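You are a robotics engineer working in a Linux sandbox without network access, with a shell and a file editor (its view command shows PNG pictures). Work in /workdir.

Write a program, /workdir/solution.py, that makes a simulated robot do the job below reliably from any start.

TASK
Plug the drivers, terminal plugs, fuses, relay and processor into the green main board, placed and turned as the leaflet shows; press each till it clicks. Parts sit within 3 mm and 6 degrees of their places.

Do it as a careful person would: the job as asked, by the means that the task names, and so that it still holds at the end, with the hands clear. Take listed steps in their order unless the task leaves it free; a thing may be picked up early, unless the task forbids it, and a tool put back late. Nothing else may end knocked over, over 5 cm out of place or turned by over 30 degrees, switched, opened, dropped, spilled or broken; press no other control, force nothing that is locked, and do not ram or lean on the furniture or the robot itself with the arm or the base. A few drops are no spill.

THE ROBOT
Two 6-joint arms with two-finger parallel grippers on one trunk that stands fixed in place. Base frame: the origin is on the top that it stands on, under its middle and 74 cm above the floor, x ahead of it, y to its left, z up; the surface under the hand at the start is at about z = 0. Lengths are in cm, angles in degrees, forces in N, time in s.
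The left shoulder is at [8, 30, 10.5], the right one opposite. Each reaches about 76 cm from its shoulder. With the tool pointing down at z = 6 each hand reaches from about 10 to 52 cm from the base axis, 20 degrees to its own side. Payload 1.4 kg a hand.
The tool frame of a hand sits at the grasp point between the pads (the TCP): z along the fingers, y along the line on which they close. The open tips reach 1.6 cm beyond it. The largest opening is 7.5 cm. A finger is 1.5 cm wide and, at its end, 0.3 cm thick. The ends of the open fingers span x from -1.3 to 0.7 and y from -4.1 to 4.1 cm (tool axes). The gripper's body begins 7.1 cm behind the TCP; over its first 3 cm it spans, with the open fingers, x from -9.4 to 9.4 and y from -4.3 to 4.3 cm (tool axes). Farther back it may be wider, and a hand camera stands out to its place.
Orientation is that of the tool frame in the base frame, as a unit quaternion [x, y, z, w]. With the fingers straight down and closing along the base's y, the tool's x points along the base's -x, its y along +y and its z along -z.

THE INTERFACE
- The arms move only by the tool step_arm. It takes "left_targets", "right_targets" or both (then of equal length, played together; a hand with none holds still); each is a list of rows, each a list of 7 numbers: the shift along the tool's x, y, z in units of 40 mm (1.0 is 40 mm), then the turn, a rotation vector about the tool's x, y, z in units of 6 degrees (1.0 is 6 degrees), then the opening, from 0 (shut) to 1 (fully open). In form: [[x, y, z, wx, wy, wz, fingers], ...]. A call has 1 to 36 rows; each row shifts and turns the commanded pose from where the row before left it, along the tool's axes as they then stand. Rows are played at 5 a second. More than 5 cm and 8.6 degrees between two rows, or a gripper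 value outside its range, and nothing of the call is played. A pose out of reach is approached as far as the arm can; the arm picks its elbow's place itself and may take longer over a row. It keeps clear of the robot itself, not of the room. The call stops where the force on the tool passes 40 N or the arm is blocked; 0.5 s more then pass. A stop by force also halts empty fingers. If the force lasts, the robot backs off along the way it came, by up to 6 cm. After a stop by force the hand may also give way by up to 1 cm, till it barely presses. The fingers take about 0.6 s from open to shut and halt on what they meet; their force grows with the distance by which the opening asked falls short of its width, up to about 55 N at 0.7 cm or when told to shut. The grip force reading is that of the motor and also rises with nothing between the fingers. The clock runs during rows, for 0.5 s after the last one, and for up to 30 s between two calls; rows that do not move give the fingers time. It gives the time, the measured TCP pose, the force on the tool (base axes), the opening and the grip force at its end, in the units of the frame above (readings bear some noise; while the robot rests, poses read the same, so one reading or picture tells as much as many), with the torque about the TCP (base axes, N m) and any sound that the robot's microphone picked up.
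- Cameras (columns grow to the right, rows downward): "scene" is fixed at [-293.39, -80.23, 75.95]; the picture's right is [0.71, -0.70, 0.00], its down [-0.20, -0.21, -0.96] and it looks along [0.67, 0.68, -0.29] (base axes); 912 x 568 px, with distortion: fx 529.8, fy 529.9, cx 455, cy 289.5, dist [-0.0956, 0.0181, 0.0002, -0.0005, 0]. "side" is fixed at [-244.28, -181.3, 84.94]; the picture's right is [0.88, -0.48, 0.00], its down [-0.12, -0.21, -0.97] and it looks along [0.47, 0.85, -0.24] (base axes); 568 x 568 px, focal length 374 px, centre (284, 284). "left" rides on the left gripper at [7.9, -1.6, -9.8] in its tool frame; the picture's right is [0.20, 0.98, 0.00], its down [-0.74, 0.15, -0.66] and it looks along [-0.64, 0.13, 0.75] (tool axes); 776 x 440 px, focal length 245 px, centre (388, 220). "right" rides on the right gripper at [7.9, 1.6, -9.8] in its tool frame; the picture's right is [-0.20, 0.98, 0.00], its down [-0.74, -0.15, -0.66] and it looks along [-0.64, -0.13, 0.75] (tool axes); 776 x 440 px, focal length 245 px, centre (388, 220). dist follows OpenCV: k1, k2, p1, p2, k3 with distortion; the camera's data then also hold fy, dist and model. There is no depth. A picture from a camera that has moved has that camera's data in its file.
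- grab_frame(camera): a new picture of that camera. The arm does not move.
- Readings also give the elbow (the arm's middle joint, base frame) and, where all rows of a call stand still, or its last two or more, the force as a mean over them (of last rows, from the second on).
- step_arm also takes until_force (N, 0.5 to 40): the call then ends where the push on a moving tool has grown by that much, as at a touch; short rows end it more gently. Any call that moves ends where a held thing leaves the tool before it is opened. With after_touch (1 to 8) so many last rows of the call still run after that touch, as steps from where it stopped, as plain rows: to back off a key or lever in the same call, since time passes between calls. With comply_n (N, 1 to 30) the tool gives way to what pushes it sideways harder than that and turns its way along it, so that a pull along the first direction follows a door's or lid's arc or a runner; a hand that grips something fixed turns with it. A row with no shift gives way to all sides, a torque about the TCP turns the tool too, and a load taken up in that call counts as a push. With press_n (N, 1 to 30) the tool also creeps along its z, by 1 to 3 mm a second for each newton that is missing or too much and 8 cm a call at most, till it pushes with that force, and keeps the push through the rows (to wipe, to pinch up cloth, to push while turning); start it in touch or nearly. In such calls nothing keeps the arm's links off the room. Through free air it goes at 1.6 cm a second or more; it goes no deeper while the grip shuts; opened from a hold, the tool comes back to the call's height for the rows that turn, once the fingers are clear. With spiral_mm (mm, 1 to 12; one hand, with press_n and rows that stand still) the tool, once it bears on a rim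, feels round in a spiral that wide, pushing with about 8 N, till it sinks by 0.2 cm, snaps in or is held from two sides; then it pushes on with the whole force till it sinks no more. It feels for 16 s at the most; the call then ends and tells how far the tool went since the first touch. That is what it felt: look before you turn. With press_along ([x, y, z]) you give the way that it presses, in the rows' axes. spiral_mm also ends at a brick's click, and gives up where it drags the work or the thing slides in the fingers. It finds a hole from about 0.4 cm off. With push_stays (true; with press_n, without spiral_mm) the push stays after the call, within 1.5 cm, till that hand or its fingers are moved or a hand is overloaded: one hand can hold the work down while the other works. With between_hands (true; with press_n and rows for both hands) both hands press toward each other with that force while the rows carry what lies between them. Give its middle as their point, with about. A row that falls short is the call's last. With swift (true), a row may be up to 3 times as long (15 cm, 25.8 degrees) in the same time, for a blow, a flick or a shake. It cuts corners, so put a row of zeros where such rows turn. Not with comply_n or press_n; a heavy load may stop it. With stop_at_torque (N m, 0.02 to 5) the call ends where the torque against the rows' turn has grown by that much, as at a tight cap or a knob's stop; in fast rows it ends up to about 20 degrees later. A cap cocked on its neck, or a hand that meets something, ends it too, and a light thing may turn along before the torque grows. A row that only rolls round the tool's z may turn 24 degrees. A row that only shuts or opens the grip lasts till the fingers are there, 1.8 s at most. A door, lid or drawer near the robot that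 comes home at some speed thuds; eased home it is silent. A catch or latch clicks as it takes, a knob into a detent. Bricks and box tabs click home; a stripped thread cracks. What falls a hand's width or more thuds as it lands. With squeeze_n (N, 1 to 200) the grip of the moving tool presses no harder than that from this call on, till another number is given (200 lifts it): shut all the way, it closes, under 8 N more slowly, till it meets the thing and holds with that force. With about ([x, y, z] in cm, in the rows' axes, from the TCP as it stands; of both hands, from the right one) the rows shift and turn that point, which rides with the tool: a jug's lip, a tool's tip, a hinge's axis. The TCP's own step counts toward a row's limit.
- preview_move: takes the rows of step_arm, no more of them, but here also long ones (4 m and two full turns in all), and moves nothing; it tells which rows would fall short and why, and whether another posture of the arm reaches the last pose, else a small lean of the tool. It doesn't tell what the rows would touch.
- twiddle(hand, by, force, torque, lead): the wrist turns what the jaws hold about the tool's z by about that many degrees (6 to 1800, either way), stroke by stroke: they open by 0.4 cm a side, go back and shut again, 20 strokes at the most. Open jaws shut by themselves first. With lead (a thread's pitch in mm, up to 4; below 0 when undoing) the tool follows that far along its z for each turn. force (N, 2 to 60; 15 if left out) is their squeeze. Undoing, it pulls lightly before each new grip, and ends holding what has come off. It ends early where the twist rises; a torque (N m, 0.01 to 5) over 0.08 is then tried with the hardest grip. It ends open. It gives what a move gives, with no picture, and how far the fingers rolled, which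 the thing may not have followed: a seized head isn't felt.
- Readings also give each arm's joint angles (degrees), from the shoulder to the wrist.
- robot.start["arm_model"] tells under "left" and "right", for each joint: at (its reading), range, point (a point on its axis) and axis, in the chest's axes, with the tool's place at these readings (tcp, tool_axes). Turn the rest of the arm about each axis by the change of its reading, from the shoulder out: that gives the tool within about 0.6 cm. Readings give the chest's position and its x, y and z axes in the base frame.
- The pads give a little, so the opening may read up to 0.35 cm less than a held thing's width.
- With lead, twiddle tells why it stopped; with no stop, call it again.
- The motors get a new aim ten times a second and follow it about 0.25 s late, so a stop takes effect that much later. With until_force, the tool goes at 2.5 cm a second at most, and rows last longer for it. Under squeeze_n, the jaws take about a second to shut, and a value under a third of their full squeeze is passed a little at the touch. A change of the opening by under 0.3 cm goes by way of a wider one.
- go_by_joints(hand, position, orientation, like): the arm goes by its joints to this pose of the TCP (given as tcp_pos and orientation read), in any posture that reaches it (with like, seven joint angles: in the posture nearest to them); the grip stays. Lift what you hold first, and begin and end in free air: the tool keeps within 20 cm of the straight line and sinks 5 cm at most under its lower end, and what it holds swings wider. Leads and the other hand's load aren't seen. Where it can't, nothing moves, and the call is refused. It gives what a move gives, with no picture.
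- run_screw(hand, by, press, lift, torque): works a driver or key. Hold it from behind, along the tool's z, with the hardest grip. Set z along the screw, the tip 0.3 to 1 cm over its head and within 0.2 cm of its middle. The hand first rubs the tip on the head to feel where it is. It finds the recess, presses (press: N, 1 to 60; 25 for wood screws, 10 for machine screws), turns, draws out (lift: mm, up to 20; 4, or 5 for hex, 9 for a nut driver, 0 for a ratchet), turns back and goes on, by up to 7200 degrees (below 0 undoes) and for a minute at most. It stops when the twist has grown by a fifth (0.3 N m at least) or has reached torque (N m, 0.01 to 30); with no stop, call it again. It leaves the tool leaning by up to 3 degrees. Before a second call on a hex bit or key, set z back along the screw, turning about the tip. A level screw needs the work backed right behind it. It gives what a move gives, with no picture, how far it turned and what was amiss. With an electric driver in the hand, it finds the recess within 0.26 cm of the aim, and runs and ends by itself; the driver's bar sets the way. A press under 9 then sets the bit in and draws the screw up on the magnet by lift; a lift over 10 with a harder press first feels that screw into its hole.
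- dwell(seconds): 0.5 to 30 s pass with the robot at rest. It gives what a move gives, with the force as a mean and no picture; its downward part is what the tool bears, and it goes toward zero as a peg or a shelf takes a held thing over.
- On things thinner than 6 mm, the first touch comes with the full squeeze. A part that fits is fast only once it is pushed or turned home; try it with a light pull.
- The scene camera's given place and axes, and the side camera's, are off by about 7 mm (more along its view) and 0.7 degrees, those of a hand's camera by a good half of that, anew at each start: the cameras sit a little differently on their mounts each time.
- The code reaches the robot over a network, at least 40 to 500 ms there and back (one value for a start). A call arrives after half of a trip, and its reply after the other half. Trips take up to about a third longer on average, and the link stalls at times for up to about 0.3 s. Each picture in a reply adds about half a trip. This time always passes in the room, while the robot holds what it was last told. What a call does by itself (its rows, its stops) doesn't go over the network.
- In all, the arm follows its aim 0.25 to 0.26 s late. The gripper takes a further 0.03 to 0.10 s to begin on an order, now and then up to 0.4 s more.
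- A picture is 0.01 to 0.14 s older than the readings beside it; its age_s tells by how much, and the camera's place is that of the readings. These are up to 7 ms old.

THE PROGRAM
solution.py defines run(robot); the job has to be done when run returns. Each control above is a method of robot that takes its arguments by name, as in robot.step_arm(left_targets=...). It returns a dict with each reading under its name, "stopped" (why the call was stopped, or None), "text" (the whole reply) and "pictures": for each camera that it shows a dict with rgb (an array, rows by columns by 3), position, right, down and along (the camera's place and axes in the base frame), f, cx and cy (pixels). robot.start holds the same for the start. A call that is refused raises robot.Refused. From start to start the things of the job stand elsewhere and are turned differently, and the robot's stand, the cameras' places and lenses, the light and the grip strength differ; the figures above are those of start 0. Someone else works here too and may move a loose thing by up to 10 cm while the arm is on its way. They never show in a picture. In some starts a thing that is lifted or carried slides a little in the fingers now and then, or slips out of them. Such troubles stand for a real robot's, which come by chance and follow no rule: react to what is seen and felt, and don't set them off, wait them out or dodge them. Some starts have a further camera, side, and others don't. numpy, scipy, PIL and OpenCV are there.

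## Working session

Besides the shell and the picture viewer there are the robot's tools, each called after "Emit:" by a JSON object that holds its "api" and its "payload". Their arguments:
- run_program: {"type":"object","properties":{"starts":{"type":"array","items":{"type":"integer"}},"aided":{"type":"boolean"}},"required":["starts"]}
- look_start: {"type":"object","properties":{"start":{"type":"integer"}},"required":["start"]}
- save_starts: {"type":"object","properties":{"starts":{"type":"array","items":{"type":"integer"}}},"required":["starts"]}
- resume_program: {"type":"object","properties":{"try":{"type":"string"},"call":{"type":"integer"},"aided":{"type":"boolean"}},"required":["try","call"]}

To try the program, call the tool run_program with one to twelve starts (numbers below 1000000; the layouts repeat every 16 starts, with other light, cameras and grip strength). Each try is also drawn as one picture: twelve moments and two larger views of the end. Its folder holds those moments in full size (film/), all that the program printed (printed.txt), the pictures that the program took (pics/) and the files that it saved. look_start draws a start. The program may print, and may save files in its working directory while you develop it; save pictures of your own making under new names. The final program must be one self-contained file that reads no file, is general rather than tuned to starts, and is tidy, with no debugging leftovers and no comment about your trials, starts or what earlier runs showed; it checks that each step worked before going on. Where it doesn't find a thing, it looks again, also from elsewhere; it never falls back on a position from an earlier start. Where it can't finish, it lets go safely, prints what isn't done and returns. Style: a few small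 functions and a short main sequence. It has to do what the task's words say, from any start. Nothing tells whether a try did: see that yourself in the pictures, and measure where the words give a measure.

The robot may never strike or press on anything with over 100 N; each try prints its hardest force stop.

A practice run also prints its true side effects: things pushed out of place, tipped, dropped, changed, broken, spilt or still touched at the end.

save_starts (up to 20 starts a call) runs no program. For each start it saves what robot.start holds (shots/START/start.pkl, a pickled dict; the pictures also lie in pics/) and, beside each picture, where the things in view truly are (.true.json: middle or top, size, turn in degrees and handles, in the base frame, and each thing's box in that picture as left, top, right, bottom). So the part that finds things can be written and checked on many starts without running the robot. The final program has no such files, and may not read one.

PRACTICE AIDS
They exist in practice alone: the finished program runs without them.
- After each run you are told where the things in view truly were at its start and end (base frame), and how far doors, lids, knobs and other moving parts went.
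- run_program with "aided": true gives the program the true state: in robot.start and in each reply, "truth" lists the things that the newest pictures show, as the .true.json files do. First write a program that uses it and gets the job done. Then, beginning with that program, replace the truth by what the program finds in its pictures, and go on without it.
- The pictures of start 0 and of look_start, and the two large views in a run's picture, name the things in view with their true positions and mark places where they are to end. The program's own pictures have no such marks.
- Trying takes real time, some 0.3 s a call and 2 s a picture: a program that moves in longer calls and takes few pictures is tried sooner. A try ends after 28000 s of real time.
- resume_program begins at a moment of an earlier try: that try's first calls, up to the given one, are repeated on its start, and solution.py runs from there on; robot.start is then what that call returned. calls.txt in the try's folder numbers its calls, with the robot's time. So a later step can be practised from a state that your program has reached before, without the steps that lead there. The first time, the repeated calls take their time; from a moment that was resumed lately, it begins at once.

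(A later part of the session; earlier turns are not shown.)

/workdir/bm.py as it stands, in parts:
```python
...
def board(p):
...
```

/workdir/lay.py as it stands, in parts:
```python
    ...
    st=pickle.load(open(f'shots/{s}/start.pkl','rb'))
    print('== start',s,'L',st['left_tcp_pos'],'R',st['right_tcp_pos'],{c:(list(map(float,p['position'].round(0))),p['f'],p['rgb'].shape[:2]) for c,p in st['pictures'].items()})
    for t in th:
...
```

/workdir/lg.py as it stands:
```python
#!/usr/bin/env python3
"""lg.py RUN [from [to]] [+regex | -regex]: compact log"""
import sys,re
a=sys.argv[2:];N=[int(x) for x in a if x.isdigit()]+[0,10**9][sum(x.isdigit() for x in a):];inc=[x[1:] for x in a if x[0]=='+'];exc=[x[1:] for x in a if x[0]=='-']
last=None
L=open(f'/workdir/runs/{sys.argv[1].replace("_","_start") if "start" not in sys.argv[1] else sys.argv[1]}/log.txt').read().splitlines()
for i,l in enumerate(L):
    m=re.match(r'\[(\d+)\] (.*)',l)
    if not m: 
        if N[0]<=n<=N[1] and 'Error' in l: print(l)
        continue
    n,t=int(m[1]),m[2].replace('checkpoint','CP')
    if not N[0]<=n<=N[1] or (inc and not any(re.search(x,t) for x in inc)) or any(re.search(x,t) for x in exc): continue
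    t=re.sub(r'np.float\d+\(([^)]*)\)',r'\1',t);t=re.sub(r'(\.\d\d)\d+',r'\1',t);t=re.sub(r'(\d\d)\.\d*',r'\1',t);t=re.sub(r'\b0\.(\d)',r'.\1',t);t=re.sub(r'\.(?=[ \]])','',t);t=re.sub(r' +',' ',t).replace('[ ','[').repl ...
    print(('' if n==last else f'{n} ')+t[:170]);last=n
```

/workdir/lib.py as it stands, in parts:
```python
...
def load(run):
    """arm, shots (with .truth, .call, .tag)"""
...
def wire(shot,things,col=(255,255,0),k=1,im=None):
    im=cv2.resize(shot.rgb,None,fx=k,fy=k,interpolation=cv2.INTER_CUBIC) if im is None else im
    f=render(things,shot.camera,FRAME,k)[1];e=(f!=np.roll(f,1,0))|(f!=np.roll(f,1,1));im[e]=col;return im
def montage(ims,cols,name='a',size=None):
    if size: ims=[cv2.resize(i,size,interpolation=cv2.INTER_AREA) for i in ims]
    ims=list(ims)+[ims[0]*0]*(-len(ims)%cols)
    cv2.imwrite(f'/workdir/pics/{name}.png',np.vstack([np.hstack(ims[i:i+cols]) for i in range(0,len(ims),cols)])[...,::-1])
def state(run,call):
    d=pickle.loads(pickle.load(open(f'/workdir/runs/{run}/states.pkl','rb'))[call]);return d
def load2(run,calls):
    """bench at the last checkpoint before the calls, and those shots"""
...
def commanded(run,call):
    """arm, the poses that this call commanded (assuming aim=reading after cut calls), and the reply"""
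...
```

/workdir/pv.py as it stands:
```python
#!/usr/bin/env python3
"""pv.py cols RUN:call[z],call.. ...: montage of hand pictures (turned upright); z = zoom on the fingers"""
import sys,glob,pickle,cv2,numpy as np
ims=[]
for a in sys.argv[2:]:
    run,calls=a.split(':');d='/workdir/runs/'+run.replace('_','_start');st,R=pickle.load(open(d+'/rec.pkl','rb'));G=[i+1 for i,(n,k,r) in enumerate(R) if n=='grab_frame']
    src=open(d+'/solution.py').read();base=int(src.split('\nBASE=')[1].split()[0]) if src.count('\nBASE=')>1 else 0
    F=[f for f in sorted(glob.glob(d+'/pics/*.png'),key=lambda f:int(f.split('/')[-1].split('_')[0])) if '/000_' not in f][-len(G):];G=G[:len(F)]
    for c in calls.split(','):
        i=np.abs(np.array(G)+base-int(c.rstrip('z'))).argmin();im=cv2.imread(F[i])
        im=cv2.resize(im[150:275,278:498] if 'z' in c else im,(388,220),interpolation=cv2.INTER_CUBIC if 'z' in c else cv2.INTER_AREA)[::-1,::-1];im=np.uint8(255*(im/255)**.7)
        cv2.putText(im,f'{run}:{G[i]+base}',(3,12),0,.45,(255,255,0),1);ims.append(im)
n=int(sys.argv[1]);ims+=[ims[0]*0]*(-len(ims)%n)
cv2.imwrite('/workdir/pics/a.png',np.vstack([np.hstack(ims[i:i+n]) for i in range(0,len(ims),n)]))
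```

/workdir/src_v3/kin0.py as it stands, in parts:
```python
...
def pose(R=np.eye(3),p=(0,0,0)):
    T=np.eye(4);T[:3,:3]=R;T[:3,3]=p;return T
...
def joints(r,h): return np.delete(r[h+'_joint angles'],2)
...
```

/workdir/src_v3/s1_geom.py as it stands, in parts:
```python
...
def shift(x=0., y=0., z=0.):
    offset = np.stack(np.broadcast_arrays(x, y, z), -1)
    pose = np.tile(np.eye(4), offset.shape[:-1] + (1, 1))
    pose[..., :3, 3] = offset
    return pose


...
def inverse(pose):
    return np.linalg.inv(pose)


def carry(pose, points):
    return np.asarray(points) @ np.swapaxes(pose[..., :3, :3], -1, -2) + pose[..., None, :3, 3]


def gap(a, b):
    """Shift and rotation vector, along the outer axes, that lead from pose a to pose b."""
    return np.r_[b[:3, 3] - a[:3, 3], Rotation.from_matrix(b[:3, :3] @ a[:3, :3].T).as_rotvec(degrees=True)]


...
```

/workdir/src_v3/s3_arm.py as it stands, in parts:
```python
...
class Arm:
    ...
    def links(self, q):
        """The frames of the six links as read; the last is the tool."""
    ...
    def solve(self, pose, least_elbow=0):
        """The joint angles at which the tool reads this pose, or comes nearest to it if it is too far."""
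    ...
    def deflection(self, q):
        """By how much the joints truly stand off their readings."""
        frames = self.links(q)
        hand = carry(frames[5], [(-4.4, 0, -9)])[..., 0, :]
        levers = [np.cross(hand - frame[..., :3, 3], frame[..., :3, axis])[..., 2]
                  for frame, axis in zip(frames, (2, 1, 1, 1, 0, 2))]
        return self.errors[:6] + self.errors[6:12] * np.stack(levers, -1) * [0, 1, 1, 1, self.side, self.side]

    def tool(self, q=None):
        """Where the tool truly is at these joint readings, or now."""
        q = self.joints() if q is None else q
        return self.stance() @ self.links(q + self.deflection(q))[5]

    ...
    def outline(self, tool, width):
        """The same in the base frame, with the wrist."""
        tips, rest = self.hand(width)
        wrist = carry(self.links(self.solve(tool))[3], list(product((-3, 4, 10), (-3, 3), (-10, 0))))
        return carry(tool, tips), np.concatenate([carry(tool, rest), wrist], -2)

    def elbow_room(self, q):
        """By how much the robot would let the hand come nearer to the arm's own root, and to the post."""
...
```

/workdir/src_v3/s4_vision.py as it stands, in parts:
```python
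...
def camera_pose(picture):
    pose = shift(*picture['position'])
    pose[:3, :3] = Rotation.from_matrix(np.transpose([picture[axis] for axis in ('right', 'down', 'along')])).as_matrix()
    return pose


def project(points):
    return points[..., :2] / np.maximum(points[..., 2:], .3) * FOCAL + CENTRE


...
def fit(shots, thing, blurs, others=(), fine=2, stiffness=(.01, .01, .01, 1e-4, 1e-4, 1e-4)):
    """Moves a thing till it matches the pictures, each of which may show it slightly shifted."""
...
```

```bash
cd /workdir && ./lg.py 036_9 506 905 +'grip |rest|SETB|last look|seat|laid' -"at grip" | cut -c1-170 | head -120
```

```text
506 grip 38 .8 [1 -96 0 0 .3 0 1.1] tilt 6.0 [7 20 104 46 85 -44]
511 grip 38 .8 [1 -96 0 0 .3 0 1.1] tilt 6.0 [7 20 104 46 85 -44]
513 last look [-.01 -.05 .08 .68 -.41 .59] yellow fuse at [39 -28 .48] r 33 up [0 -1 .01] yaw -36 sh .76 cv 1.28 | d [-.14 .01 .08] tilt 89/90 dyaw -0
518 seat [300 300] True [121 38 155 79 147 -171]
rest 26 up [0 -1 0] [40 -26] [-1 19 106 50 95 91]
524 laid yellow fuse at [40 -27 .38] r 34 up [0 -1 0] yaw 180 sh .00 cv .00 | d [-.02 .27 -.02] tilt 90/90 dyaw 1
grip 26 6.03 [1 -54 0 0 .15 0 1.1] tilt 36 [-20 32 101 54 56 68]
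528 grip 26 6.0 [3 -54 0 0 .15 0 1.1] tilt 36 [-20 32 102 54 56 69]
530 last look [-.11 -.26 -.05 -.11 -.01 -.31] yellow fuse at [39 -27 .33] r 34 up [0 1 0] yaw -1 sh .89 cv -.31 | d [-.2 -.05 -.07] tilt 90/90 dyaw 0
SETBACK the part is no longer where it was 
536 grip 38 17 [1 -54 0 0 .15 0 1.1] tilt 36 [-20 32 101 54 56 68]
540 grip 37 17 [1 -54 0 0 .15 0 1.1] tilt 36 [-20 32 102 54 56 69]
542 last look [.04 -.1 -.09 -.07 -.03 -.32] yellow fuse at [39 -27 .29] r 34 up [0 -1 0] yaw 179 sh .89 cv -.17 | d [-.19 -.04 -.11] tilt 90/90 dyaw 0
SETBACK the part is no longer where it was 
548 grip 42 .82 [1 84 0 0 .3 0 1.1] tilt 6.0 [7 19 105 49 83 -80]
552 grip 42 .82 [3 84 0 0 .3 0 1.1] tilt 6.0 [8 19 105 49 83 -80]
554 last look [.1 -.34 .09 .57 -.16 -.9] yellow fuse at [39 -27 .45] r 34 up [0 -1 -.01] yaw 179 sh .85 cv 1.22 | d [-.05 -.09 .05] tilt 91/90 dyaw 0
559 seat [300 300] True [121 47 153 51 148 -9]
rest 26 up [0 -1 0] [40 -33] [-4 19 106 50 84 -92]
565 laid yellow fuse at [40 -34 .38] r 34 up [0 -1 0] yaw 180 sh .00 cv .00 | d [-.13 -.13 -.02] tilt 90/90 dyaw -0
grip 26 6.03 [1 -54 0 0 .15 0 1.1] tilt 36 [-29 39 90 65 59 58]
569 grip 26 6.03 [3 -54 0 0 .15 0 1.1] tilt 36 [-29 39 90 65 59 58]
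571 last look [-.06 -.12 -.06 0 -.06 -.46] yellow fuse at [39 -34 .32] r 34 up [0 1 -0] yaw 0 sh .88 cv -.60 | d [-.19 -.01 -.08] tilt 90/90 dyaw -0
SETBACK the part is no longer where it was 
577 grip 38 17 [1 -54 0 0 .15 0 1.1] tilt 36 [-29 39 91 64 59 58]
581 grip 38 17 [3 -54 0 0 .15 0 1.1] tilt 36 [-29 39 90 64 59 58]
584 last look [-.01 -.16 -.06 -.03 -.04 -.41] yellow fuse at [39 -34 .32] r 34 up [0 1 0] yaw -1 sh .90 cv -.17 | d [-.19 -.06 -.08] tilt 90/90 dyaw -1
SETBACK the part is no longer where it was 
591 grip 46 .84 [1 84 0 0 .3 0 1.1] tilt 6.0 [-4 19 105 51 83 -91]
595 grip 46 .84 [3 84 0 0 .3 0 1.1] tilt 6.0 [-4 19 105 51 83 -92]
597 last look [.07 -.09 .1 .33 0 -.24] yellow fuse at [40 -34 .47] r 34 up [0 -1 -.01] yaw 180 sh .87 cv 1.22 | d [-.05 .08 .07] tilt 90/90 dyaw -0
602 seat [300 300] True [123 48 153 52 146 -8]
rest 28 up [0 -1 0] [40 -19] [19 22 101 50 84 -69]
608 laid yellow fuse at [40 -20 .38] r 35 up [0 -1 0] yaw 180 sh .00 cv .00 | d [-.02 .07 -.02] tilt 90/90 dyaw 1
grip 28 7.56 [1 -54 0 0 .15 0 1.1] tilt 36 [-9 27 109 44 54 82]
612 grip 26 5.69 [3 -54 0 0 .15 0 1.1] tilt 36 [-9 27 110 44 54 82]
614 last look [.05 -.1 -.07 -.05 -.04 -.22] yellow fuse at [39 -20 .31] r 35 up [0 1 0] yaw -1 sh .88 cv -.19 | d [-.08 -.12 -.09] tilt 90/90 dyaw 0
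SETBACK the part is no longer where it was 
620 grip 37 17 [1 -54 0 0 .15 0 1.1] tilt 36 [-9 27 110 44 54 82]
624 grip 37 17 [3 -54 0 0 .15 0 1.1] tilt 36 [-9 27 110 44 54 82]
626 last look [.12 -.09 -.12 -.05 -.08 -.34] yellow fuse at [39 -20 .26] r 35 up [0 1 0] yaw -1 sh .88 cv -.01 | d [-.07 -.11 -.14] tilt 90/90 dyaw 0
632 seat [350 17] True [86 -44 155 57 142 85]
642 SETBACK the main board has moved 
seat [350 28] True [86 -44 155 57 142 85]
652 SETBACK the main board has moved 
seat [350 37] True [85 -43 155 57 142 86]
662 SETBACK the main board has moved 
seat [350 46] True [85 -42 154 57 142 87]
rest 54 up [0 1 0] [12 9] [60 53 64 77 57 56]
669 laid yellow fuse at [13 9 .38] r 40 up [0 1 0] yaw 90 sh .00 cv .00 | d [-1.12 -.59 -.7] tilt 90/90 dyaw 2
grip 54 10 [5 -48 0 0 0 0 1.1] tilt 48 [75 4 137 -14 77 -7]
673 grip 54 10 [5 132 0 0 0 0 1.1] tilt 48 [75 4 137 -14 77 -7]
675 last look [0 .01 .19 .75 -.03 .29] yellow fuse at [13 8.87 .58] r 40 up [-.01 -1 0] yaw -90 sh .76 cv .76 | d [-1.15 -.71 -.5] tilt 90/90 dyaw 2
680 seat [300 300] False [-180 55 169 40 134 93]
rest 51 up [0 -1 0] [6.52 10] [74 34 89 52 41 -89]
686 laid yellow fuse at [6.9 11 .38] r 42 up [0 -1 0] yaw -15 sh .00 cv .00 | d [-1.1 -.78 -.74] tilt 91/90 dyaw 2
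grip 55 8.69 [4 36 0 0 .15 0 1.1] tilt 36 [69 38 90 50 52 85]
690 grip 55 8.69 [4 36 0 0 .15 0 1.1] tilt 36 [69 38 90 50 52 84]
692 last look [.09 -.12 .05 -.05 .01 -.05] yellow fuse at [6.94 11 .43] r 42 up [0 -1 -0] yaw -15 sh .94 cv .27 | d [-1.06 -.87 -.7] tilt 91/90 dyaw 2
697 seat [300 300] False [-89 53 167 44 33 -86]
rest 18 up [1 0 0] [41 -21] [-5 13 121 27 36 -71]
703 laid yellow fuse at [40 -21 1.43] r 36 up [1 0 0] yaw -15 sh .00 cv .00 | d [.18 .17 -.22] tilt 90/90 dyaw -75
grip 5.6 3.94 [0 42 0 0 -.3 0 1.1] tilt 48 [27 -3 140 -2 119 33]
707 grip 7.5 5.26 [2 42 0 0 .15 0 1.1] tilt 48 [26 -3 141 -4 117 31]
709 last look [.06 .05 .02 .35 -.2 .84] yellow fuse at [40 -20 1.45] r 35 up [-1 -.01 -0] yaw 60 sh .78 cv .43 | d [-.06 .32 -.2] tilt 90/90 dyaw -58
714 seat [2.33 171] True [62 22 116 75 106 -19]
730 grip 44 12 [4 132 0 0 -.15 0 1.1] tilt 48 [51 -4 138 -1 118 33]
734 grip 52 .8 [1 -96 0 0 .3 0 1.1] tilt 6.0 [43 24 96 51 84 -53]
736 last look [.01 0 .21 .92 .2 .18] orange fuse at [33 -7.11 1.61] r 36 up [0 -1 .02] yaw 9 sh .88 cv 1.53 | d [-.6 -.05 -.18] tilt 90/90 dyaw 2
742 seat [300 300] True [139 36 163 70 128 -174]
rest 42 up [0 -1 0] [38 -28] [3 24 99 47 90 5]
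748 laid orange fuse at [39 -28 .38] r 34 up [0 -1 0] yaw -90 sh .00 cv .00 | d [-.09 .24 -.04] tilt 90/90 dyaw 2
grip 44 8.69 [4 36 0 0 .15 0 1.1] tilt 36 [-20 32 102 54 56 68]
752 grip 44 8.69 [4 -144 0 0 .15 0 1.1] tilt 36 [-20 32 102 54 56 68]
754 last look [-.05 -.27 .06 -.1 .3 .61] orange fuse at [39 -28 .43] r 34 up [0 1 -.01] yaw 91 sh .82 cv -.42 | d [-.09 .1 .02] tilt 90/90 dyaw 2
SETBACK the part is no longer where it was 
760 grip 46 10 [5 -48 0 0 0 0 1.1] tilt 48 [-14 27 101 62 43 -110]
764 grip 46 9.81 [5 132 0 0 0 0 1.1] tilt 48 [-14 27 101 62 43 -109]
766 last look [-.22 -.31 -.05 .77 .23 -.03] orange fuse at [39 -28 .33] r 34 up [-.01 -1 -0] yaw -90 sh .89 cv .77 | d [-.1 -.09 -.09] tilt 90/90 dyaw 2
771 seat [300 300] False [-123 49 163 53 77 93]
rest 45 up [0 -1 0] [41 -36] [5 15 118 32 135 78]
777 laid orange fuse at [40 -36 .38] r 35 up [0 -1 0] yaw 105 sh .00 cv .00 | d [.47 .67 .12] tilt 90/90 dyaw 2
grip 49 8.96 [5 132 0 0 0 0 1.1] tilt 48 [6 15 118 32 137 79]
781 grip 49 8.96 [5 132 0 0 0 0 1.1] tilt 48 [5 14 119 30 137 77]
783 last look [.02 .22 0 -.82 -.2 .14] orange fuse at [40 -37 .38] r 35 up [-.01 -1 0] yaw 106 sh .91 cv .63 | d [.49 .48 .12] tilt 90/90 dyaw 2
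789 seat [300 300] False [-124 49 163 52 78 93]
rest 48 up [0 -1 0] [38 -22] [-4 21 108 48 43 -93]
795 laid orange fuse at [39 -22 .38] r 35 up [0 -1 0] yaw -90 sh .00 cv .00 | d [-.07 .04 -.15] tilt 90/90 dyaw 2
grip 52 8.98 [4 36 0 0 .15 0 1.1] tilt 36 [-10 27 109 45 54 79]
799 grip 52 8.69 [4 36 0 0 .15 0 1.1] tilt 36 [-10 27 110 45 54 79]
801 last look [-.06 -.07 .03 -.06 .24 -.4] orange fuse at [39 -21 .41] r 34 up [0 -1 -0] yaw -90 sh .84 cv -.16 | d [-.27 .15 -.12] tilt 90/90 dyaw 2
SETBACK the part is no longer where it was 
807 grip 53 8.97 [5 132 0 0 0 0 1.1] tilt 48 [-4 22 108 49 41 -94]
811 grip 53 8.97 [5 132 0 0 0 0 1.1] tilt 48 [-4 22 109 49 41 -94]
814 last look [0 -.37 -.02 .86 .1 -.16] orange fuse at [39 -22 .35] r 34 up [-.01 -1 -0] yaw -90 sh .90 cv .76 | d [-.26 -.05 -.17] tilt 90/90 dyaw 2
819 seat [300 300] False [-124 49 163 52 77 93]
rest 53 up [0 -1 0] [41 -36] [5 15 118 32 135 78]
825 laid orange fuse at [40 -36 .38] r 35 up [0 -1 0] yaw 105 sh .00 cv .00 | d [.27 .47 .12] tilt 90/90 dyaw 2
grip 57 8.96 [5 132 0 0 0 0 1.1] tilt 48 [6 15 118 32 137 79]
829 grip 57 8.96 [5 132 0 0 0 0 1.1] tilt 48 [6 15 118 32 137 79]
831 last look [.04 .28 -.02 -.9 -.05 1.08] orange fuse at [40 -36 .36] r 35 up [-.02 -1 0] yaw 105 sh .91 cv .65 | d [.47 .45 .1] tilt 90/90 dyaw 2
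836 seat [300 300] False [-124 49 163 52 78 93]
rest 57 up [0 -1 0] [42 -42] [-6 14 119 20 132 63]
842 laid orange fuse at [41 -42 .38] r 38 up [0 -1 0] yaw 105 sh .00 cv .00 | d [.46 .61 .22] tilt 90/90 dyaw 4
grip 61 8.96 [5 132 0 0 0 0 1.1] tilt 48 [-5 14 120 20 134 64]
846 grip 60 8.7 [4 -144 0 0 .15 0 1.1] tilt 36 [1 20 120 25 125 -103]
848 last look [-.06 .07 .13 .03 .02 -.12] orange fuse at [41 -43 .51] r 38 up [0 1 0] yaw -77 sh .84 cv .95 | d [.54 .33 .36] tilt 90/90 dyaw 2
853 seat [300 300] False [36 57 102 105 87 -89]
rest 60 up [-1 0 0] [38 -42] [0 20 111 43 144 92]
859 laid orange fuse at [39 -42 1.43] r 36 up [-1 0 0] yaw 63 sh .00 cv .00 | d [.64 .47 .15] tilt 90/90 dyaw -88
grip 54 .1 [0 -102 0 0 .75 0 1.1] tilt 12 [-19 21 101 41 86 -16]
863 grip 54 .1 [0 -102 0 0 .75 0 1.1] tilt 12 [-19 21 101 41 86 -17]
865 last look [-.1 -.05 -.03 -.1 -.17 1.03] orange fuse at [39 -42 1.4] r 36 up [-1 0 0] yaw -32 sh .71 cv .48 | d [.51 .19 .13] tilt 90/90 dyaw -80
872 seat [300 300] True [60 52 117 107 117 -173]
rest 16 up [-1 0 0] [40 -43] [-18 23 98 57 78 -106]
879 laid orange fuse at [40 -42 1.43] r 36 up [-1 0 0] yaw 153 sh .00 cv .00 | d [.76 .28 .16] tilt 91/90 dyaw 2
grip 7.45 3.01 [2 36 0 0 -.3 0 1.1] tilt 54 [1 22 109 45 144 93]
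883 grip 7.45 3.01 [0 36 0 0 -.3 0 1.1] tilt 54 [1 21 109 45 144 93]
885 last look [.08 .13 -.13 -.33 -.36 1.95] orange fuse at [39 -42 1.29] r 36 up [1 .01 -.01] yaw 138 sh .88 cv .32 | d [.66 .34 .03] tilt 91/90 dyaw 17
890 seat [125 4.6] True [55 7 129 69 107 -26]
```

```bash
cd /workdir && export OMP_NUM_THREADS=1 && ./lg.py 036_9 632 642 | cut -c1-170; sed -n 633,642p runs/036_start9/calls.txt | cut -c1-80; ./pv.py 2 036_9:530,571,636,801
```

```text
632 hold [.1 -.03 .08] moved .13 share .73 width 2.81 tilt 90/90 dyaw 0
CP 632 t=1326 ('yellow fuse', -10, -4.8)
seat [350 17] True [86 -44 155 57 142 85]
635 hold [.01 .02 -.05] moved .03 share .75 width 2.81 tilt 1/1 dyaw -1
sight [.33 -.03 3.73 .3 -.21 -.52] .62 d [.06 -.03 -.03] tilt 0/1 dyaw -1
639 hold [.04 0 -.09] moved .03 share .69 width 2.81 tilt 2/0 dyaw -0
642 SETBACK the main board has moved 
CP 642 t=1344 ('yellow fuse', -10, -4.8)
seat [350 28] True [86 -44 155 57 142 85]
633 1330.8 s step_arm
634 1331.6 s go_by_joints
635 1331.7 s grab_frame
636 1334.5 s step_arm
637 1336.6 s step_arm
638 1338.6 s step_arm
639 1338.9 s grab_frame
640 1343.7 s step_arm
641 1344.5 s go_by_joints
642 1344.6 s grab_frame
```

View /workdir/pics/a.png

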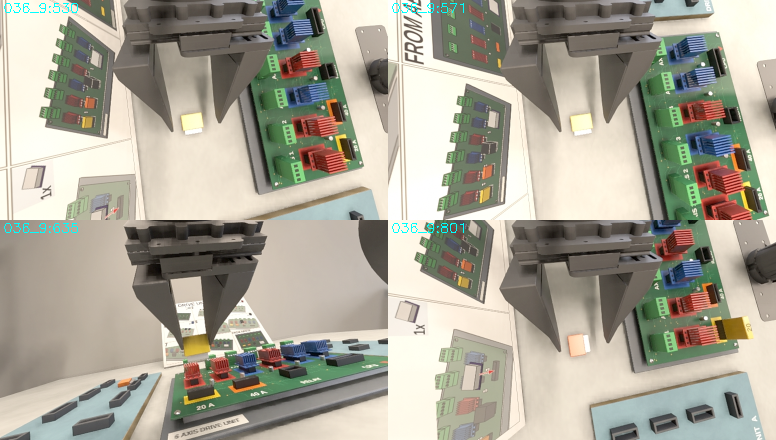

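```bash
cd /workdir && export OMP_NUM_THREADS=1 && cat > /tmp/t.py <<'EOF'
from lib import *
ims=[]
for run,c,sock in (('036_9',639,12),('036_9',649,12),('027_6',257,6)):
    b,(s,)=load2(run,[c]);arm=b.arm
    part=replace(arm.held,pose=arm.tool(s.joints)@arm.held.pose)
    t=b.board;print(run,s.call,'cam',s.camera[:3,3])
    for sg in (6, 5, 4, 3, 2, 2, 1.5, 1, 1, .6, .6):
        t=fit([s],t,[sg],[part],fine=1);print(sg,gap(b.board.pose,t.pose),round(t.share,2))
    ims+=[wire(s,[b.board]),wire(s,[t])]
montage(ims,2,size=(582,330))
EOF
python3 - < /tmp/t.py
```

```text
036_9 639 cam [  4.33 -18.73   6.59]
6 [ 0.53 -0.2  -0.37  0.37 -1.29 -2.03] 0.46
5 [ 0.47 -0.18 -0.72  0.76  0.79 -1.5 ] 0.46
4 [ 0.31 -0.17 -0.94  0.8   2.77 -1.45] 0.48
3 [ 0.21 -0.18 -0.95  0.49  3.39 -1.85] 0.43
2 [ 0.17 -0.17 -0.93  0.4   3.47 -2.03] 0.28
2 [ 0.14 -0.14 -0.91  0.34  3.58 -2.08] 0.3
1.5 [ 0.12 -0.12 -0.88  0.31  3.57 -2.1 ] 0.23
1 [ 0.12 -0.1  -0.86  0.29  3.49 -2.11] 0.16
1 [ 0.11 -0.08 -0.84  0.28  3.43 -2.11] 0.18
0.6 [ 0.12 -0.06 -0.83  0.3   3.36 -2.08] 0.14
0.6 [ 0.12 -0.05 -0.82  0.3   3.3  -2.06] 0.14
036_9 649 cam [  4.5  -18.7    6.66]
6 [ 0.21 -0.11 -0.22  0.05 -0.88 -1.08] 0.43
5 [ 0.35 -0.09 -0.53  0.42  0.32 -0.83] 0.41
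4 [ 0.35 -0.07 -0.82  0.77  2.17 -0.21] 0.37
3 [ 0.22 -0.06 -0.94  0.62  3.56 -0.34] 0.41
2 [ 0.2  -0.05 -0.95  0.46  3.79 -0.65] 0.31
2 [ 0.18 -0.03 -0.95  0.34  3.99 -0.82] 0.32
1.5 [ 0.16 -0.01 -0.94  0.26  4.   -0.97] 0.23
1 [ 0.13  0.01 -0.92  0.23  3.99 -1.05] 0.17
1 [ 0.11  0.04 -0.9   0.23  3.99 -1.08] 0.18
0.6 [ 0.09  0.06 -0.89  0.24  3.98 -1.08] 0.13
0.6 [ 0.08  0.08 -0.89  0.26  3.97 -1.09] 0.14
027_6 257 cam [ 26.93 -15.55  16.38]
6 [ 0.12  0.14  0.13 -0.65 -1.17  0.31] 0.56
5 [ 0.2   0.2   0.15 -0.69 -1.73  0.62] 0.61
4 [ 0.2   0.2   0.13 -0.58 -1.7   0.67] 0.59
3 [ 0.16  0.2   0.08 -0.25 -1.    0.55] 0.51
2 [ 0.12  0.19  0.04  0.1  -0.05  0.36] 0.35
2 [0.09 0.19 0.02 0.36 0.73 0.17] 0.37
1.5 [0.07 0.18 0.02 0.5  1.18 0.02] 0.35
1 [ 0.06  0.17  0.02  0.52  1.26 -0.08] 0.32
1 [ 0.05  0.16  0.02  0.55  1.29 -0.16] 0.34
0.6 [ 0.05  0.14  0.02  0.49  1.1  -0.19] 0.3
0.6 [ 0.05  0.13  0.01  0.46  0.89 -0.19] 0.34
```

View /workdir/pics/a.png

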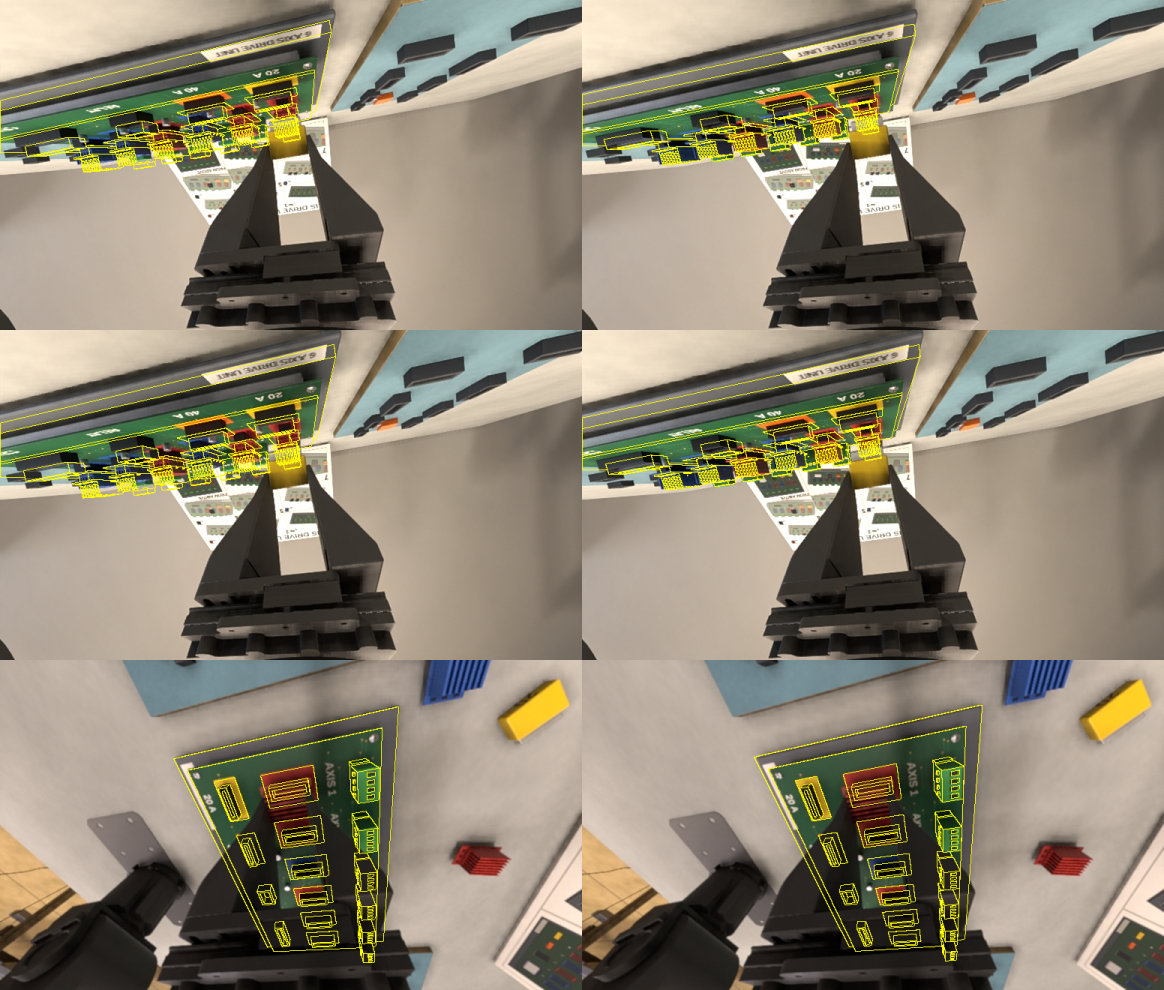

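```bash
cd /workdir && export OMP_NUM_THREADS=1 && cat > /tmp/t.py <<'EOF'
from lib import *
st,R=pickle.load(open('runs/036_start9/rec.pkl','rb'))
b,(s,s2)=load2('036_9',[635,639]);arm=b.arm
for c in (633,634,636,637,638):
    r=R[c-1][2];arm.reply=r;print(c,r['right_ft_force'],r['right_ft_torque'],r['right_tcp_pos'],arm.joints().round(1),arm.elbow_room(arm.joints()))
for sh in (s,s2):
  for start in (0,.5,1,1.5):
    t=fit([sh],replace(b.board,pose=shift(z=-start)@b.board.pose),(6, 5, 4, 3, 2, 2, 1.5, 1, 1, .6, .6),[],fine=1)
    true=b.board.pose@inverse(t.pose)@sh.camera
    print(sh.call,start,round(t.share,2),gap(sh.camera,true))
cv2.imwrite('pics/a.png',cv2.resize(s2.rgb[::-1,::-1,::-1],None,fx=1.5,fy=1.5))
EOF
python3 - < /tmp/t.py
```

```text
633 [-2.6, 0.6, -0.2] [-0.07, 0.02, -0.05] [17.19, -19.03, 8.85] [ 86.  -44.4 147.3  68.4 142.1  87.1] [ 0.97 11.  ]
634 [-1.6, 0.5, 0.8] [0.02, -0.02, -0.08] [17.4, -18.41, 9.02] [ 85.3 -45.1 147.5  65.8 142.1  85.6] [ 1.36 10.56]
636 [1.5, -3.1, 13.3] [-0.15, 1.84, 0.53] [17.24, -17.84, 7.74] [ 85.7 -44.7 150.3  61.2 141.6  83.2] [ 1.45 10.09]
637 [3.1, -5.7, 20.2] [-0.25, 2.78, 0.81] [17.24, -17.7, 7.53] [ 84.4 -46.  151.   59.2 140.2  80.4] [ 1.53 10.12]
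638 [6.8, -5.8, 27.1] [-0.13, 4.05, 1.27] [17.04, -17.71, 7.39] [ 85.4 -45.2 150.9  60.1 140.4  82. ] [ 1.4  10.06]
635 0 0.61 [-0.01 -0.29  0.1  -0.71 -0.15 -0.1 ]
635 0.5 0.61 [-0.   -0.29  0.1  -0.71 -0.15 -0.1 ]
635 1 0.09 [ 0.03 -0.42  1.83 -0.01  3.31  0.22]
635 1.5 0.1 [-0.57 -0.53  2.05  0.05  1.42  0.8 ]
639 0 0.12 [-0.94 -0.61 -0.4  -0.36 -3.34  2.01]
639 0.5 0.04 [-0.66 -0.46 -0.52 -1.19 -3.33  1.83]
639 1 0.5 [ 0.39 -0.26  0.3  -0.3  -1.29  0.22]
639 1.5 0.05 [ 0.4  -0.53  1.86 -0.07  2.03  0.77]
```

View /workdir/pics/a.png

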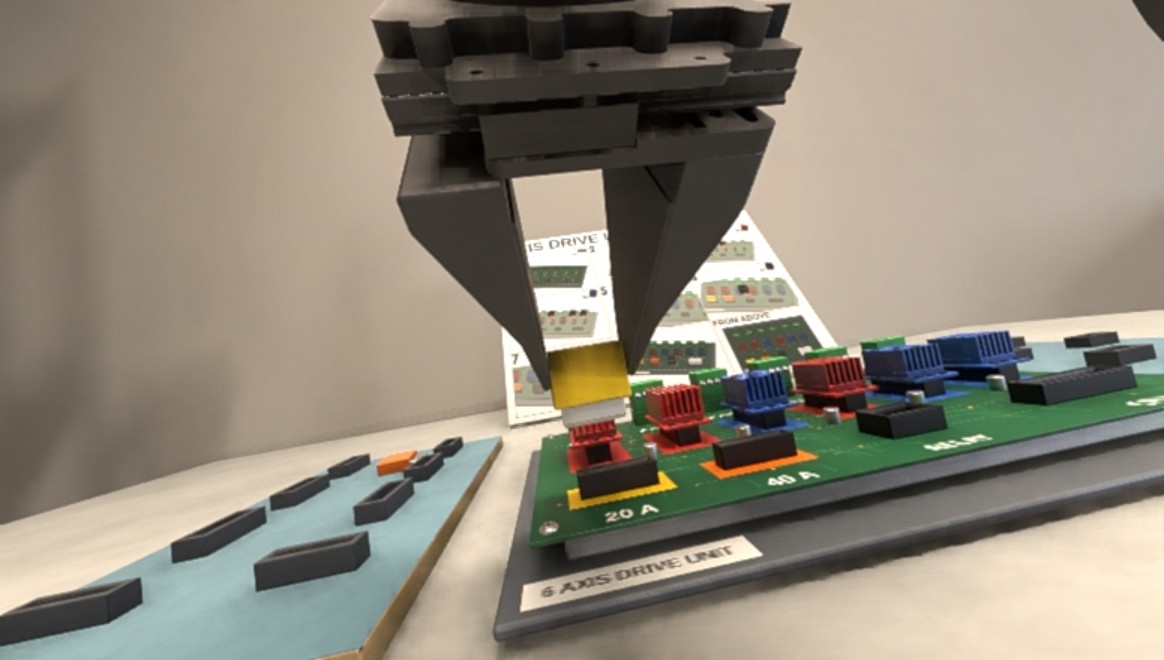

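```bash
cd /workdir && export OMP_NUM_THREADS=1 && grep -n "trunk\|idle arm\|shoulder\|upper arm\|'leaflet'" src/s2*; cat > /tmp/t.py <<'EOF'
from lib import *
st,R=pickle.load(open('runs/036_start9/rec.pkl','rb'))
G=[(i+1,camera_pose(r['pictures']['right'])) for i,(n,k,r) in enumerate(R) if n=='grab_frame']
P=np.array([[2,-18,3],[2,-10,3],[4,-25,3]])
sc=[]
for c,cam in G:
    l=carry(inverse(cam),P);px=project(l)
    if (l[:,2]>3).all() and (px>30).all() and (px[:,0]<740).all() and (px[:,1]<400).all() and ((abs(px[:,0]-388)>200)|(px[:,1]<200)).all(): sc.append((np.linalg.norm(l[0]),c))
sc.sort();print(sc[:12])
b,S=load2('036_9',[c for _,c in sc[:8:2]])
montage([wire(s,b.body) for s in S],2,size=(700,397))
EOF
python3 - < /tmp/t.py
```

```text
98:    'leaflet': leaflet(), 'idle arm': box('slate', 14, 0, 44, 16, 0, 45),
99:    'shoulder': box('slate', 0, 0, 9, 9, -10.5, 4), 'upper arm': box('slate', 0, 0, 8, 10, -4, 31),
100:    'trunk': box('slate', 0, 0, 8, 8, 0, 16) + box('slate', 0, 0, 11, 11, 0, 1) + box('slate', 5, 30, 11, 22, 0, 1) + box('slate', 5, -30, 11, 22, 0, 1),
[(np.float64(22.321554605358468), 894), (np.float64(23.786031615214835), 892), (np.float64(29.17893246847801), 279), (np.float64(29.517664202981923), 285), (np.float64(31.762170895579537), 913), (np.float64(47.55292314884543), 756), (np.float64(53.351698192278754), 926), (np.float64(57.25062270403703), 915)]
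```

View /workdir/pics/a.png

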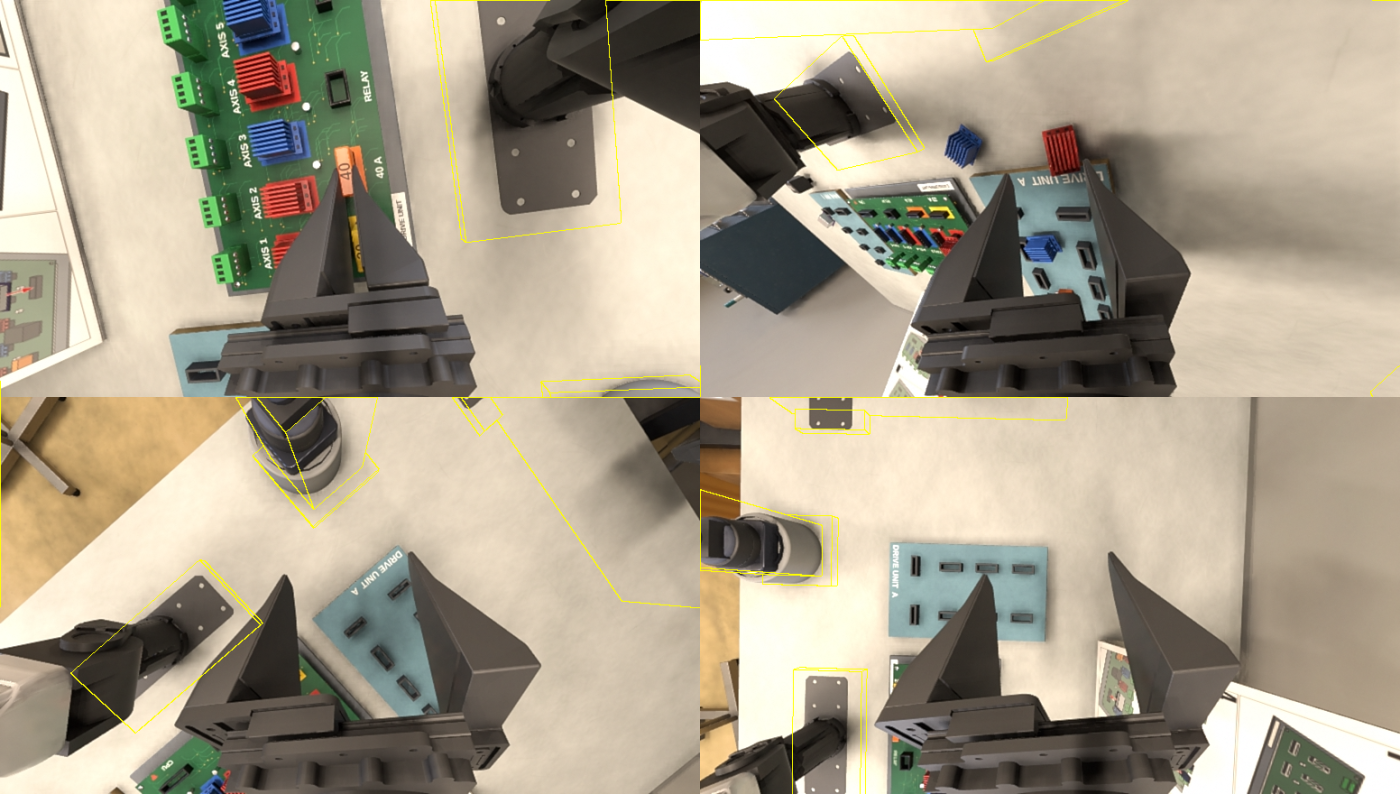

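```bash
cd /workdir && export OMP_NUM_THREADS=1 && cat > /tmp/t.py <<'EOF'
from lib import *
st,R=pickle.load(open('runs/036_start9/rec.pkl','rb'))
b,(s,s2)=load2('036_9',[635,639]);arm=b.arm
for c in (634,636,637,638,648,658):
    r=R[c-1][2];arm.reply=r;q=arm.joints();F=np.array(r['right_ft_force']);T=np.array(r['right_ft_torque']);fr=arm.links(q);p=fr[5][:3,3]
    ax=[f[:3,a] for f,a in zip(fr,(2,1,1,1,0,2))];o=[f[:3,3] for f in fr[:5]]+[fr[4][:3,3]]
    a2,P,_=commanded('036_9',c)
    print(c,'tau',np.array([a@(T+np.cross((p-oo)/100,F)) for a,oo in zip(ax,o)]),'lag',arm.solve(P[-1])-q)
print([f[:3,3] for f in fr]);print(fr[5][:3,:3]);print(arm.tool()[:3],arm.errors)
tips,rest=arm.outline(arm.tool(),2.8);print(rest[np.argsort(rest[:,2])[:5]]);d=np.linalg.norm(rest-arm.foot,axis=1);print(rest[np.argsort(d)[:6]],np.sort(d)[:6])
EOF
python3 - < /tmp/t.py; ls runs/036_start9/film | head -20
```

```text
634 tau [ 0.16 -0.11 -0.33 -0.13  0.12  0.09] lag [-0.13  0.18 -0.05 -0.27 -0.17 -1.32]
636 tau [-0.   -1.09 -3.    0.33  0.25 -0.34] lag [-0.42  0.27  2.35 -2.04  0.14  1.17]
637 tau [-0.21 -1.61 -4.46  0.6   0.26 -0.54] lag [ 0.53  1.53  3.16 -1.45  1.6   4.38]
638 tau [-0.21 -2.4  -6.5   0.29  0.44 -0.59] lag [-0.26  1.12  4.77 -3.16  2.14  4.05]
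648 tau [-0.07 -2.39 -6.58 -0.1   0.48 -0.41] lag [-0.    1.44  4.64 -2.13  0.81  3.5 ]
658 tau [ 0.   -2.17 -6.12  0.48  0.73 -0.59] lag [-0.21  0.81  4.8  -2.61  3.61  3.29]
[array([  6. , -30. ,  10.5]), array([  6.18, -28.01,  10.5 ]), array([  4.48, -46.53,  29.23]), array([  6.79, -21.44,  28.16]), array([  6.95, -19.61,  20.99]), array([ 16.98, -17.72,   7.15])]
[[-0.64 -0.01  0.77]
 [ 0.09  0.99  0.09]
 [-0.77  0.13 -0.63]]
[[ -0.62  -0.04   0.78  16.95]
 [ -0.03   1.     0.03 -20.03]
 [ -0.78  -0.    -0.62   6.37]] [-0.    0.13  0.56  5.22  0.78 -2.18  0.    0.02 -0.01  0.03  0.07  0.01  0.1   0.18 -0.06 -0.04  0.36  0.22  0.    0.   -0.5   0.24 -0.99  0.  ]
[[  2.04 -19.8    5.19]
 [  4.23 -20.     5.27]
 [  2.16 -18.42   5.41]
 [  4.35 -18.63   5.49]
 [  2.28 -17.05   5.63]]
[[  9.3  -24.78  11.35]
 [ 10.63 -24.72  13.  ]
 [ 11.57 -24.71   9.54]
 [ 11.14 -24.07   9.99]
 [ 11.86 -24.05   9.45]
 [ 12.89 -24.65  11.19]] [6.24 7.45 7.74 7.86 8.42 8.75]
00_0s.png
01_41s.png
02_143s.png
03_211s.png
04_333s.png
05_470s.png
06_726s.png
07_1009s.png
08_1253s.png
09_1466s.png
10_1812s.png
11_2072s.png
```

```bash
cd /workdir && export OMP_NUM_THREADS=1 && cat > /tmp/t.py <<'EOF'
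from lib import *
for run in sorted(glob.glob('runs/036_*')+glob.glob('runs/027_*')+glob.glob('runs/029_*')):
    try: st,R=pickle.load(open(run+'/rec.pkl','rb'));S=pickle.load(open(run+'/states.pkl','rb'))
    except Exception: continue
    if len(S)<3: continue
    b,_=load2(run[5:].replace('start',''),[sorted(S)[2]]);arm=b.arm;h=arm.name;out=[]
    for c,(n,k,r) in enumerate(R):
        if h+'_tcp_pos' not in r: continue
        arm.reply=r;q=arm.joints();a,t=arm.elbow_room(q).min(),arm.elbow_room(q+arm.deflection(q)).min()
        if t<.8: out.append(f'{c+1}:{a:.1f}/{t:.1f}/F{np.linalg.norm(r[h+"_ft_force"]):.0f}')
    print(run[5:],' '.join(out[:24]))
EOF
python3 - < /tmp/t.py
```

```text
027_start0 29:0.7/0.7/F2 202:-1.0/-0.7/F7 770:-0.9/-0.6/F2 972:-0.5/-0.3/F3
027_start1 175:0.6/0.5/F0 177:-0.0/0.1/F1 178:0.2/0.2/F2 179:0.1/0.2/F1
027_start10 
027_start11 213:-11.1/-11.0/F3 215:-11.2/-11.0/F1 216:-11.2/-11.0/F2 217:-0.5/-1.2/F14 218:-0.2/-0.8/F8 219:-10.9/-10.8/F8 221:-10.9/-10.7/F0 222:-10.9/-10.7/F1 307:-0.2/0.4/F2 309:0.4/0.4/F1 310:0.4/0.4/F5 311:0.3/0.4/F2 312:-0.4/0.2/F2 314:-0.8/-0.6/F2 315:-0.8/-0.6/F3 316:-1.0/-0.8/F2 317:-1.0/-0.8/F2 318:-1.0/-0.8/F3 319:-1.0/-0.8/F2 320:-1.0/-0.8/F1 321:-1.0/-0.8/F2 322:-1.0/-0.8/F2 323:-1.0/-0.8/F2 324:-1.0/-0.8/F1
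027_start12 289:1.0/0.8/F1 290:1.0/0.8/F1 310:-0.0/-0.3/F2 311:1.1/0.8/F1 317:-0.2/-0.2/F2 324:0.5/0.2/F1 331:0.1/-0.3/F4 332:1.0/0.6/F3 338:-0.2/-0.7/F1 345:0.1/-0.1/F6 352:-0.1/-1.1/F2 359:0.1/-0.1/F1 366:-0.3/-1.4/F1 373:0.1/-0.9/F3 380:0.1/-0.8/F5 387:0.7/0.4/F3 388:0.8/0.4/F1 395:0.2/0.0/F2 402:-0.0/-1.2/F1 409:-0.1/-0.7/F2 416:-0.1/-1.0/F1 423:0.0/-1.1/F1 430:-0.1/-0.8/F4 437:0.9/-0.0/F4
027_start14 337:0.8/0.8/F1 428:0.5/0.6/F1 430:-0.6/-0.4/F1 432:0.4/0.6/F3 433:0.5/0.7/F1 434:0.5/0.7/F2 435:-0.7/-0.6/F3 510:-0.6/-0.7/F2 530:-1.6/-1.6/F4 572:0.4/0.4/F2 693:-5.8/-6.0/F2 694:-6.4/-6.6/F6 695:-4.2/-4.4/F1 700:-7.0/-7.2/F2 701:-7.8/-7.9/F5 702:-6.7/-6.9/F4 707:-4.0/-4.2/F7 708:-4.6/-4.8/F3 709:-3.1/-3.2/F1 714:-3.7/-3.8/F7 715:-3.7/-3.8/F2 716:-3.7/-3.8/F2 717:-3.6/-3.7/F4 718:-3.3/-3.5/F4
027_start6 93:1.0/0.2/F5 95:1.0/-0.2/F1 96:1.1/-0.1/F1 97:1.0/-0.2/F1 98:1.3/0.8/F4 649:2.1/0.8/F1 741:-1.8/-1.8/F7 743:-1.5/-1.5/F7 744:-1.4/-1.3/F4 745:-1.5/-1.4/F0 746:-1.7/-1.7/F2 902:2.1/0.8/F1 903:2.1/0.8/F3 920:2.1/0.8/F2 936:-8.6/-8.1/F1 937:-8.6/-8.0/F1 938:-9.6/-9.2/F10 939:-9.3/-8.9/F12 959:-11.3/-11.3/F3 960:-11.3/-11.3/F2
027_start7 578:2.3/0.6/F2 579:2.0/0.5/F2 580:2.0/0.5/F1
029_start0 
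029_start10 
029_start12 46:0.6/-0.0/F3 48:0.4/-0.5/F2 49:0.5/-0.5/F4 50:0.5/-0.4/F2 51:1.0/-0.1/F3
029_start15 
029_start2 
029_start5 
029_start7 
036_start13 
036_start15 174:0.4/0.8/F6 175:0.3/0.7/F2
036_start2 
036_start3 
036_start4 
036_start5 
036_start8 
036_start9 633:1.0/0.5/F3 634:1.4/0.7/F2 636:1.4/0.6/F14 637:1.5/0.7/F21 638:1.4/0.5/F29 643:1.2/0.7/F3 646:1.5/0.7/F12 647:1.5/0.7/F18 648:1.4/0.6/F27 653:1.3/0.7/F3 654:1.5/0.8/F2 656:1.4/0.6/F15 657:1.4/0.5/F20 658:1.4/0.5/F27 960:1.8/0.4/F1 961:1.9/0.6/F2 963:1.7/0.3/F4 964:1.6/0.1/F9 965:1.5/0.0/F9 966:1.5/-0.1/F13 967:1.5/0.0/F1 968:1.4/-0.1/F2
```

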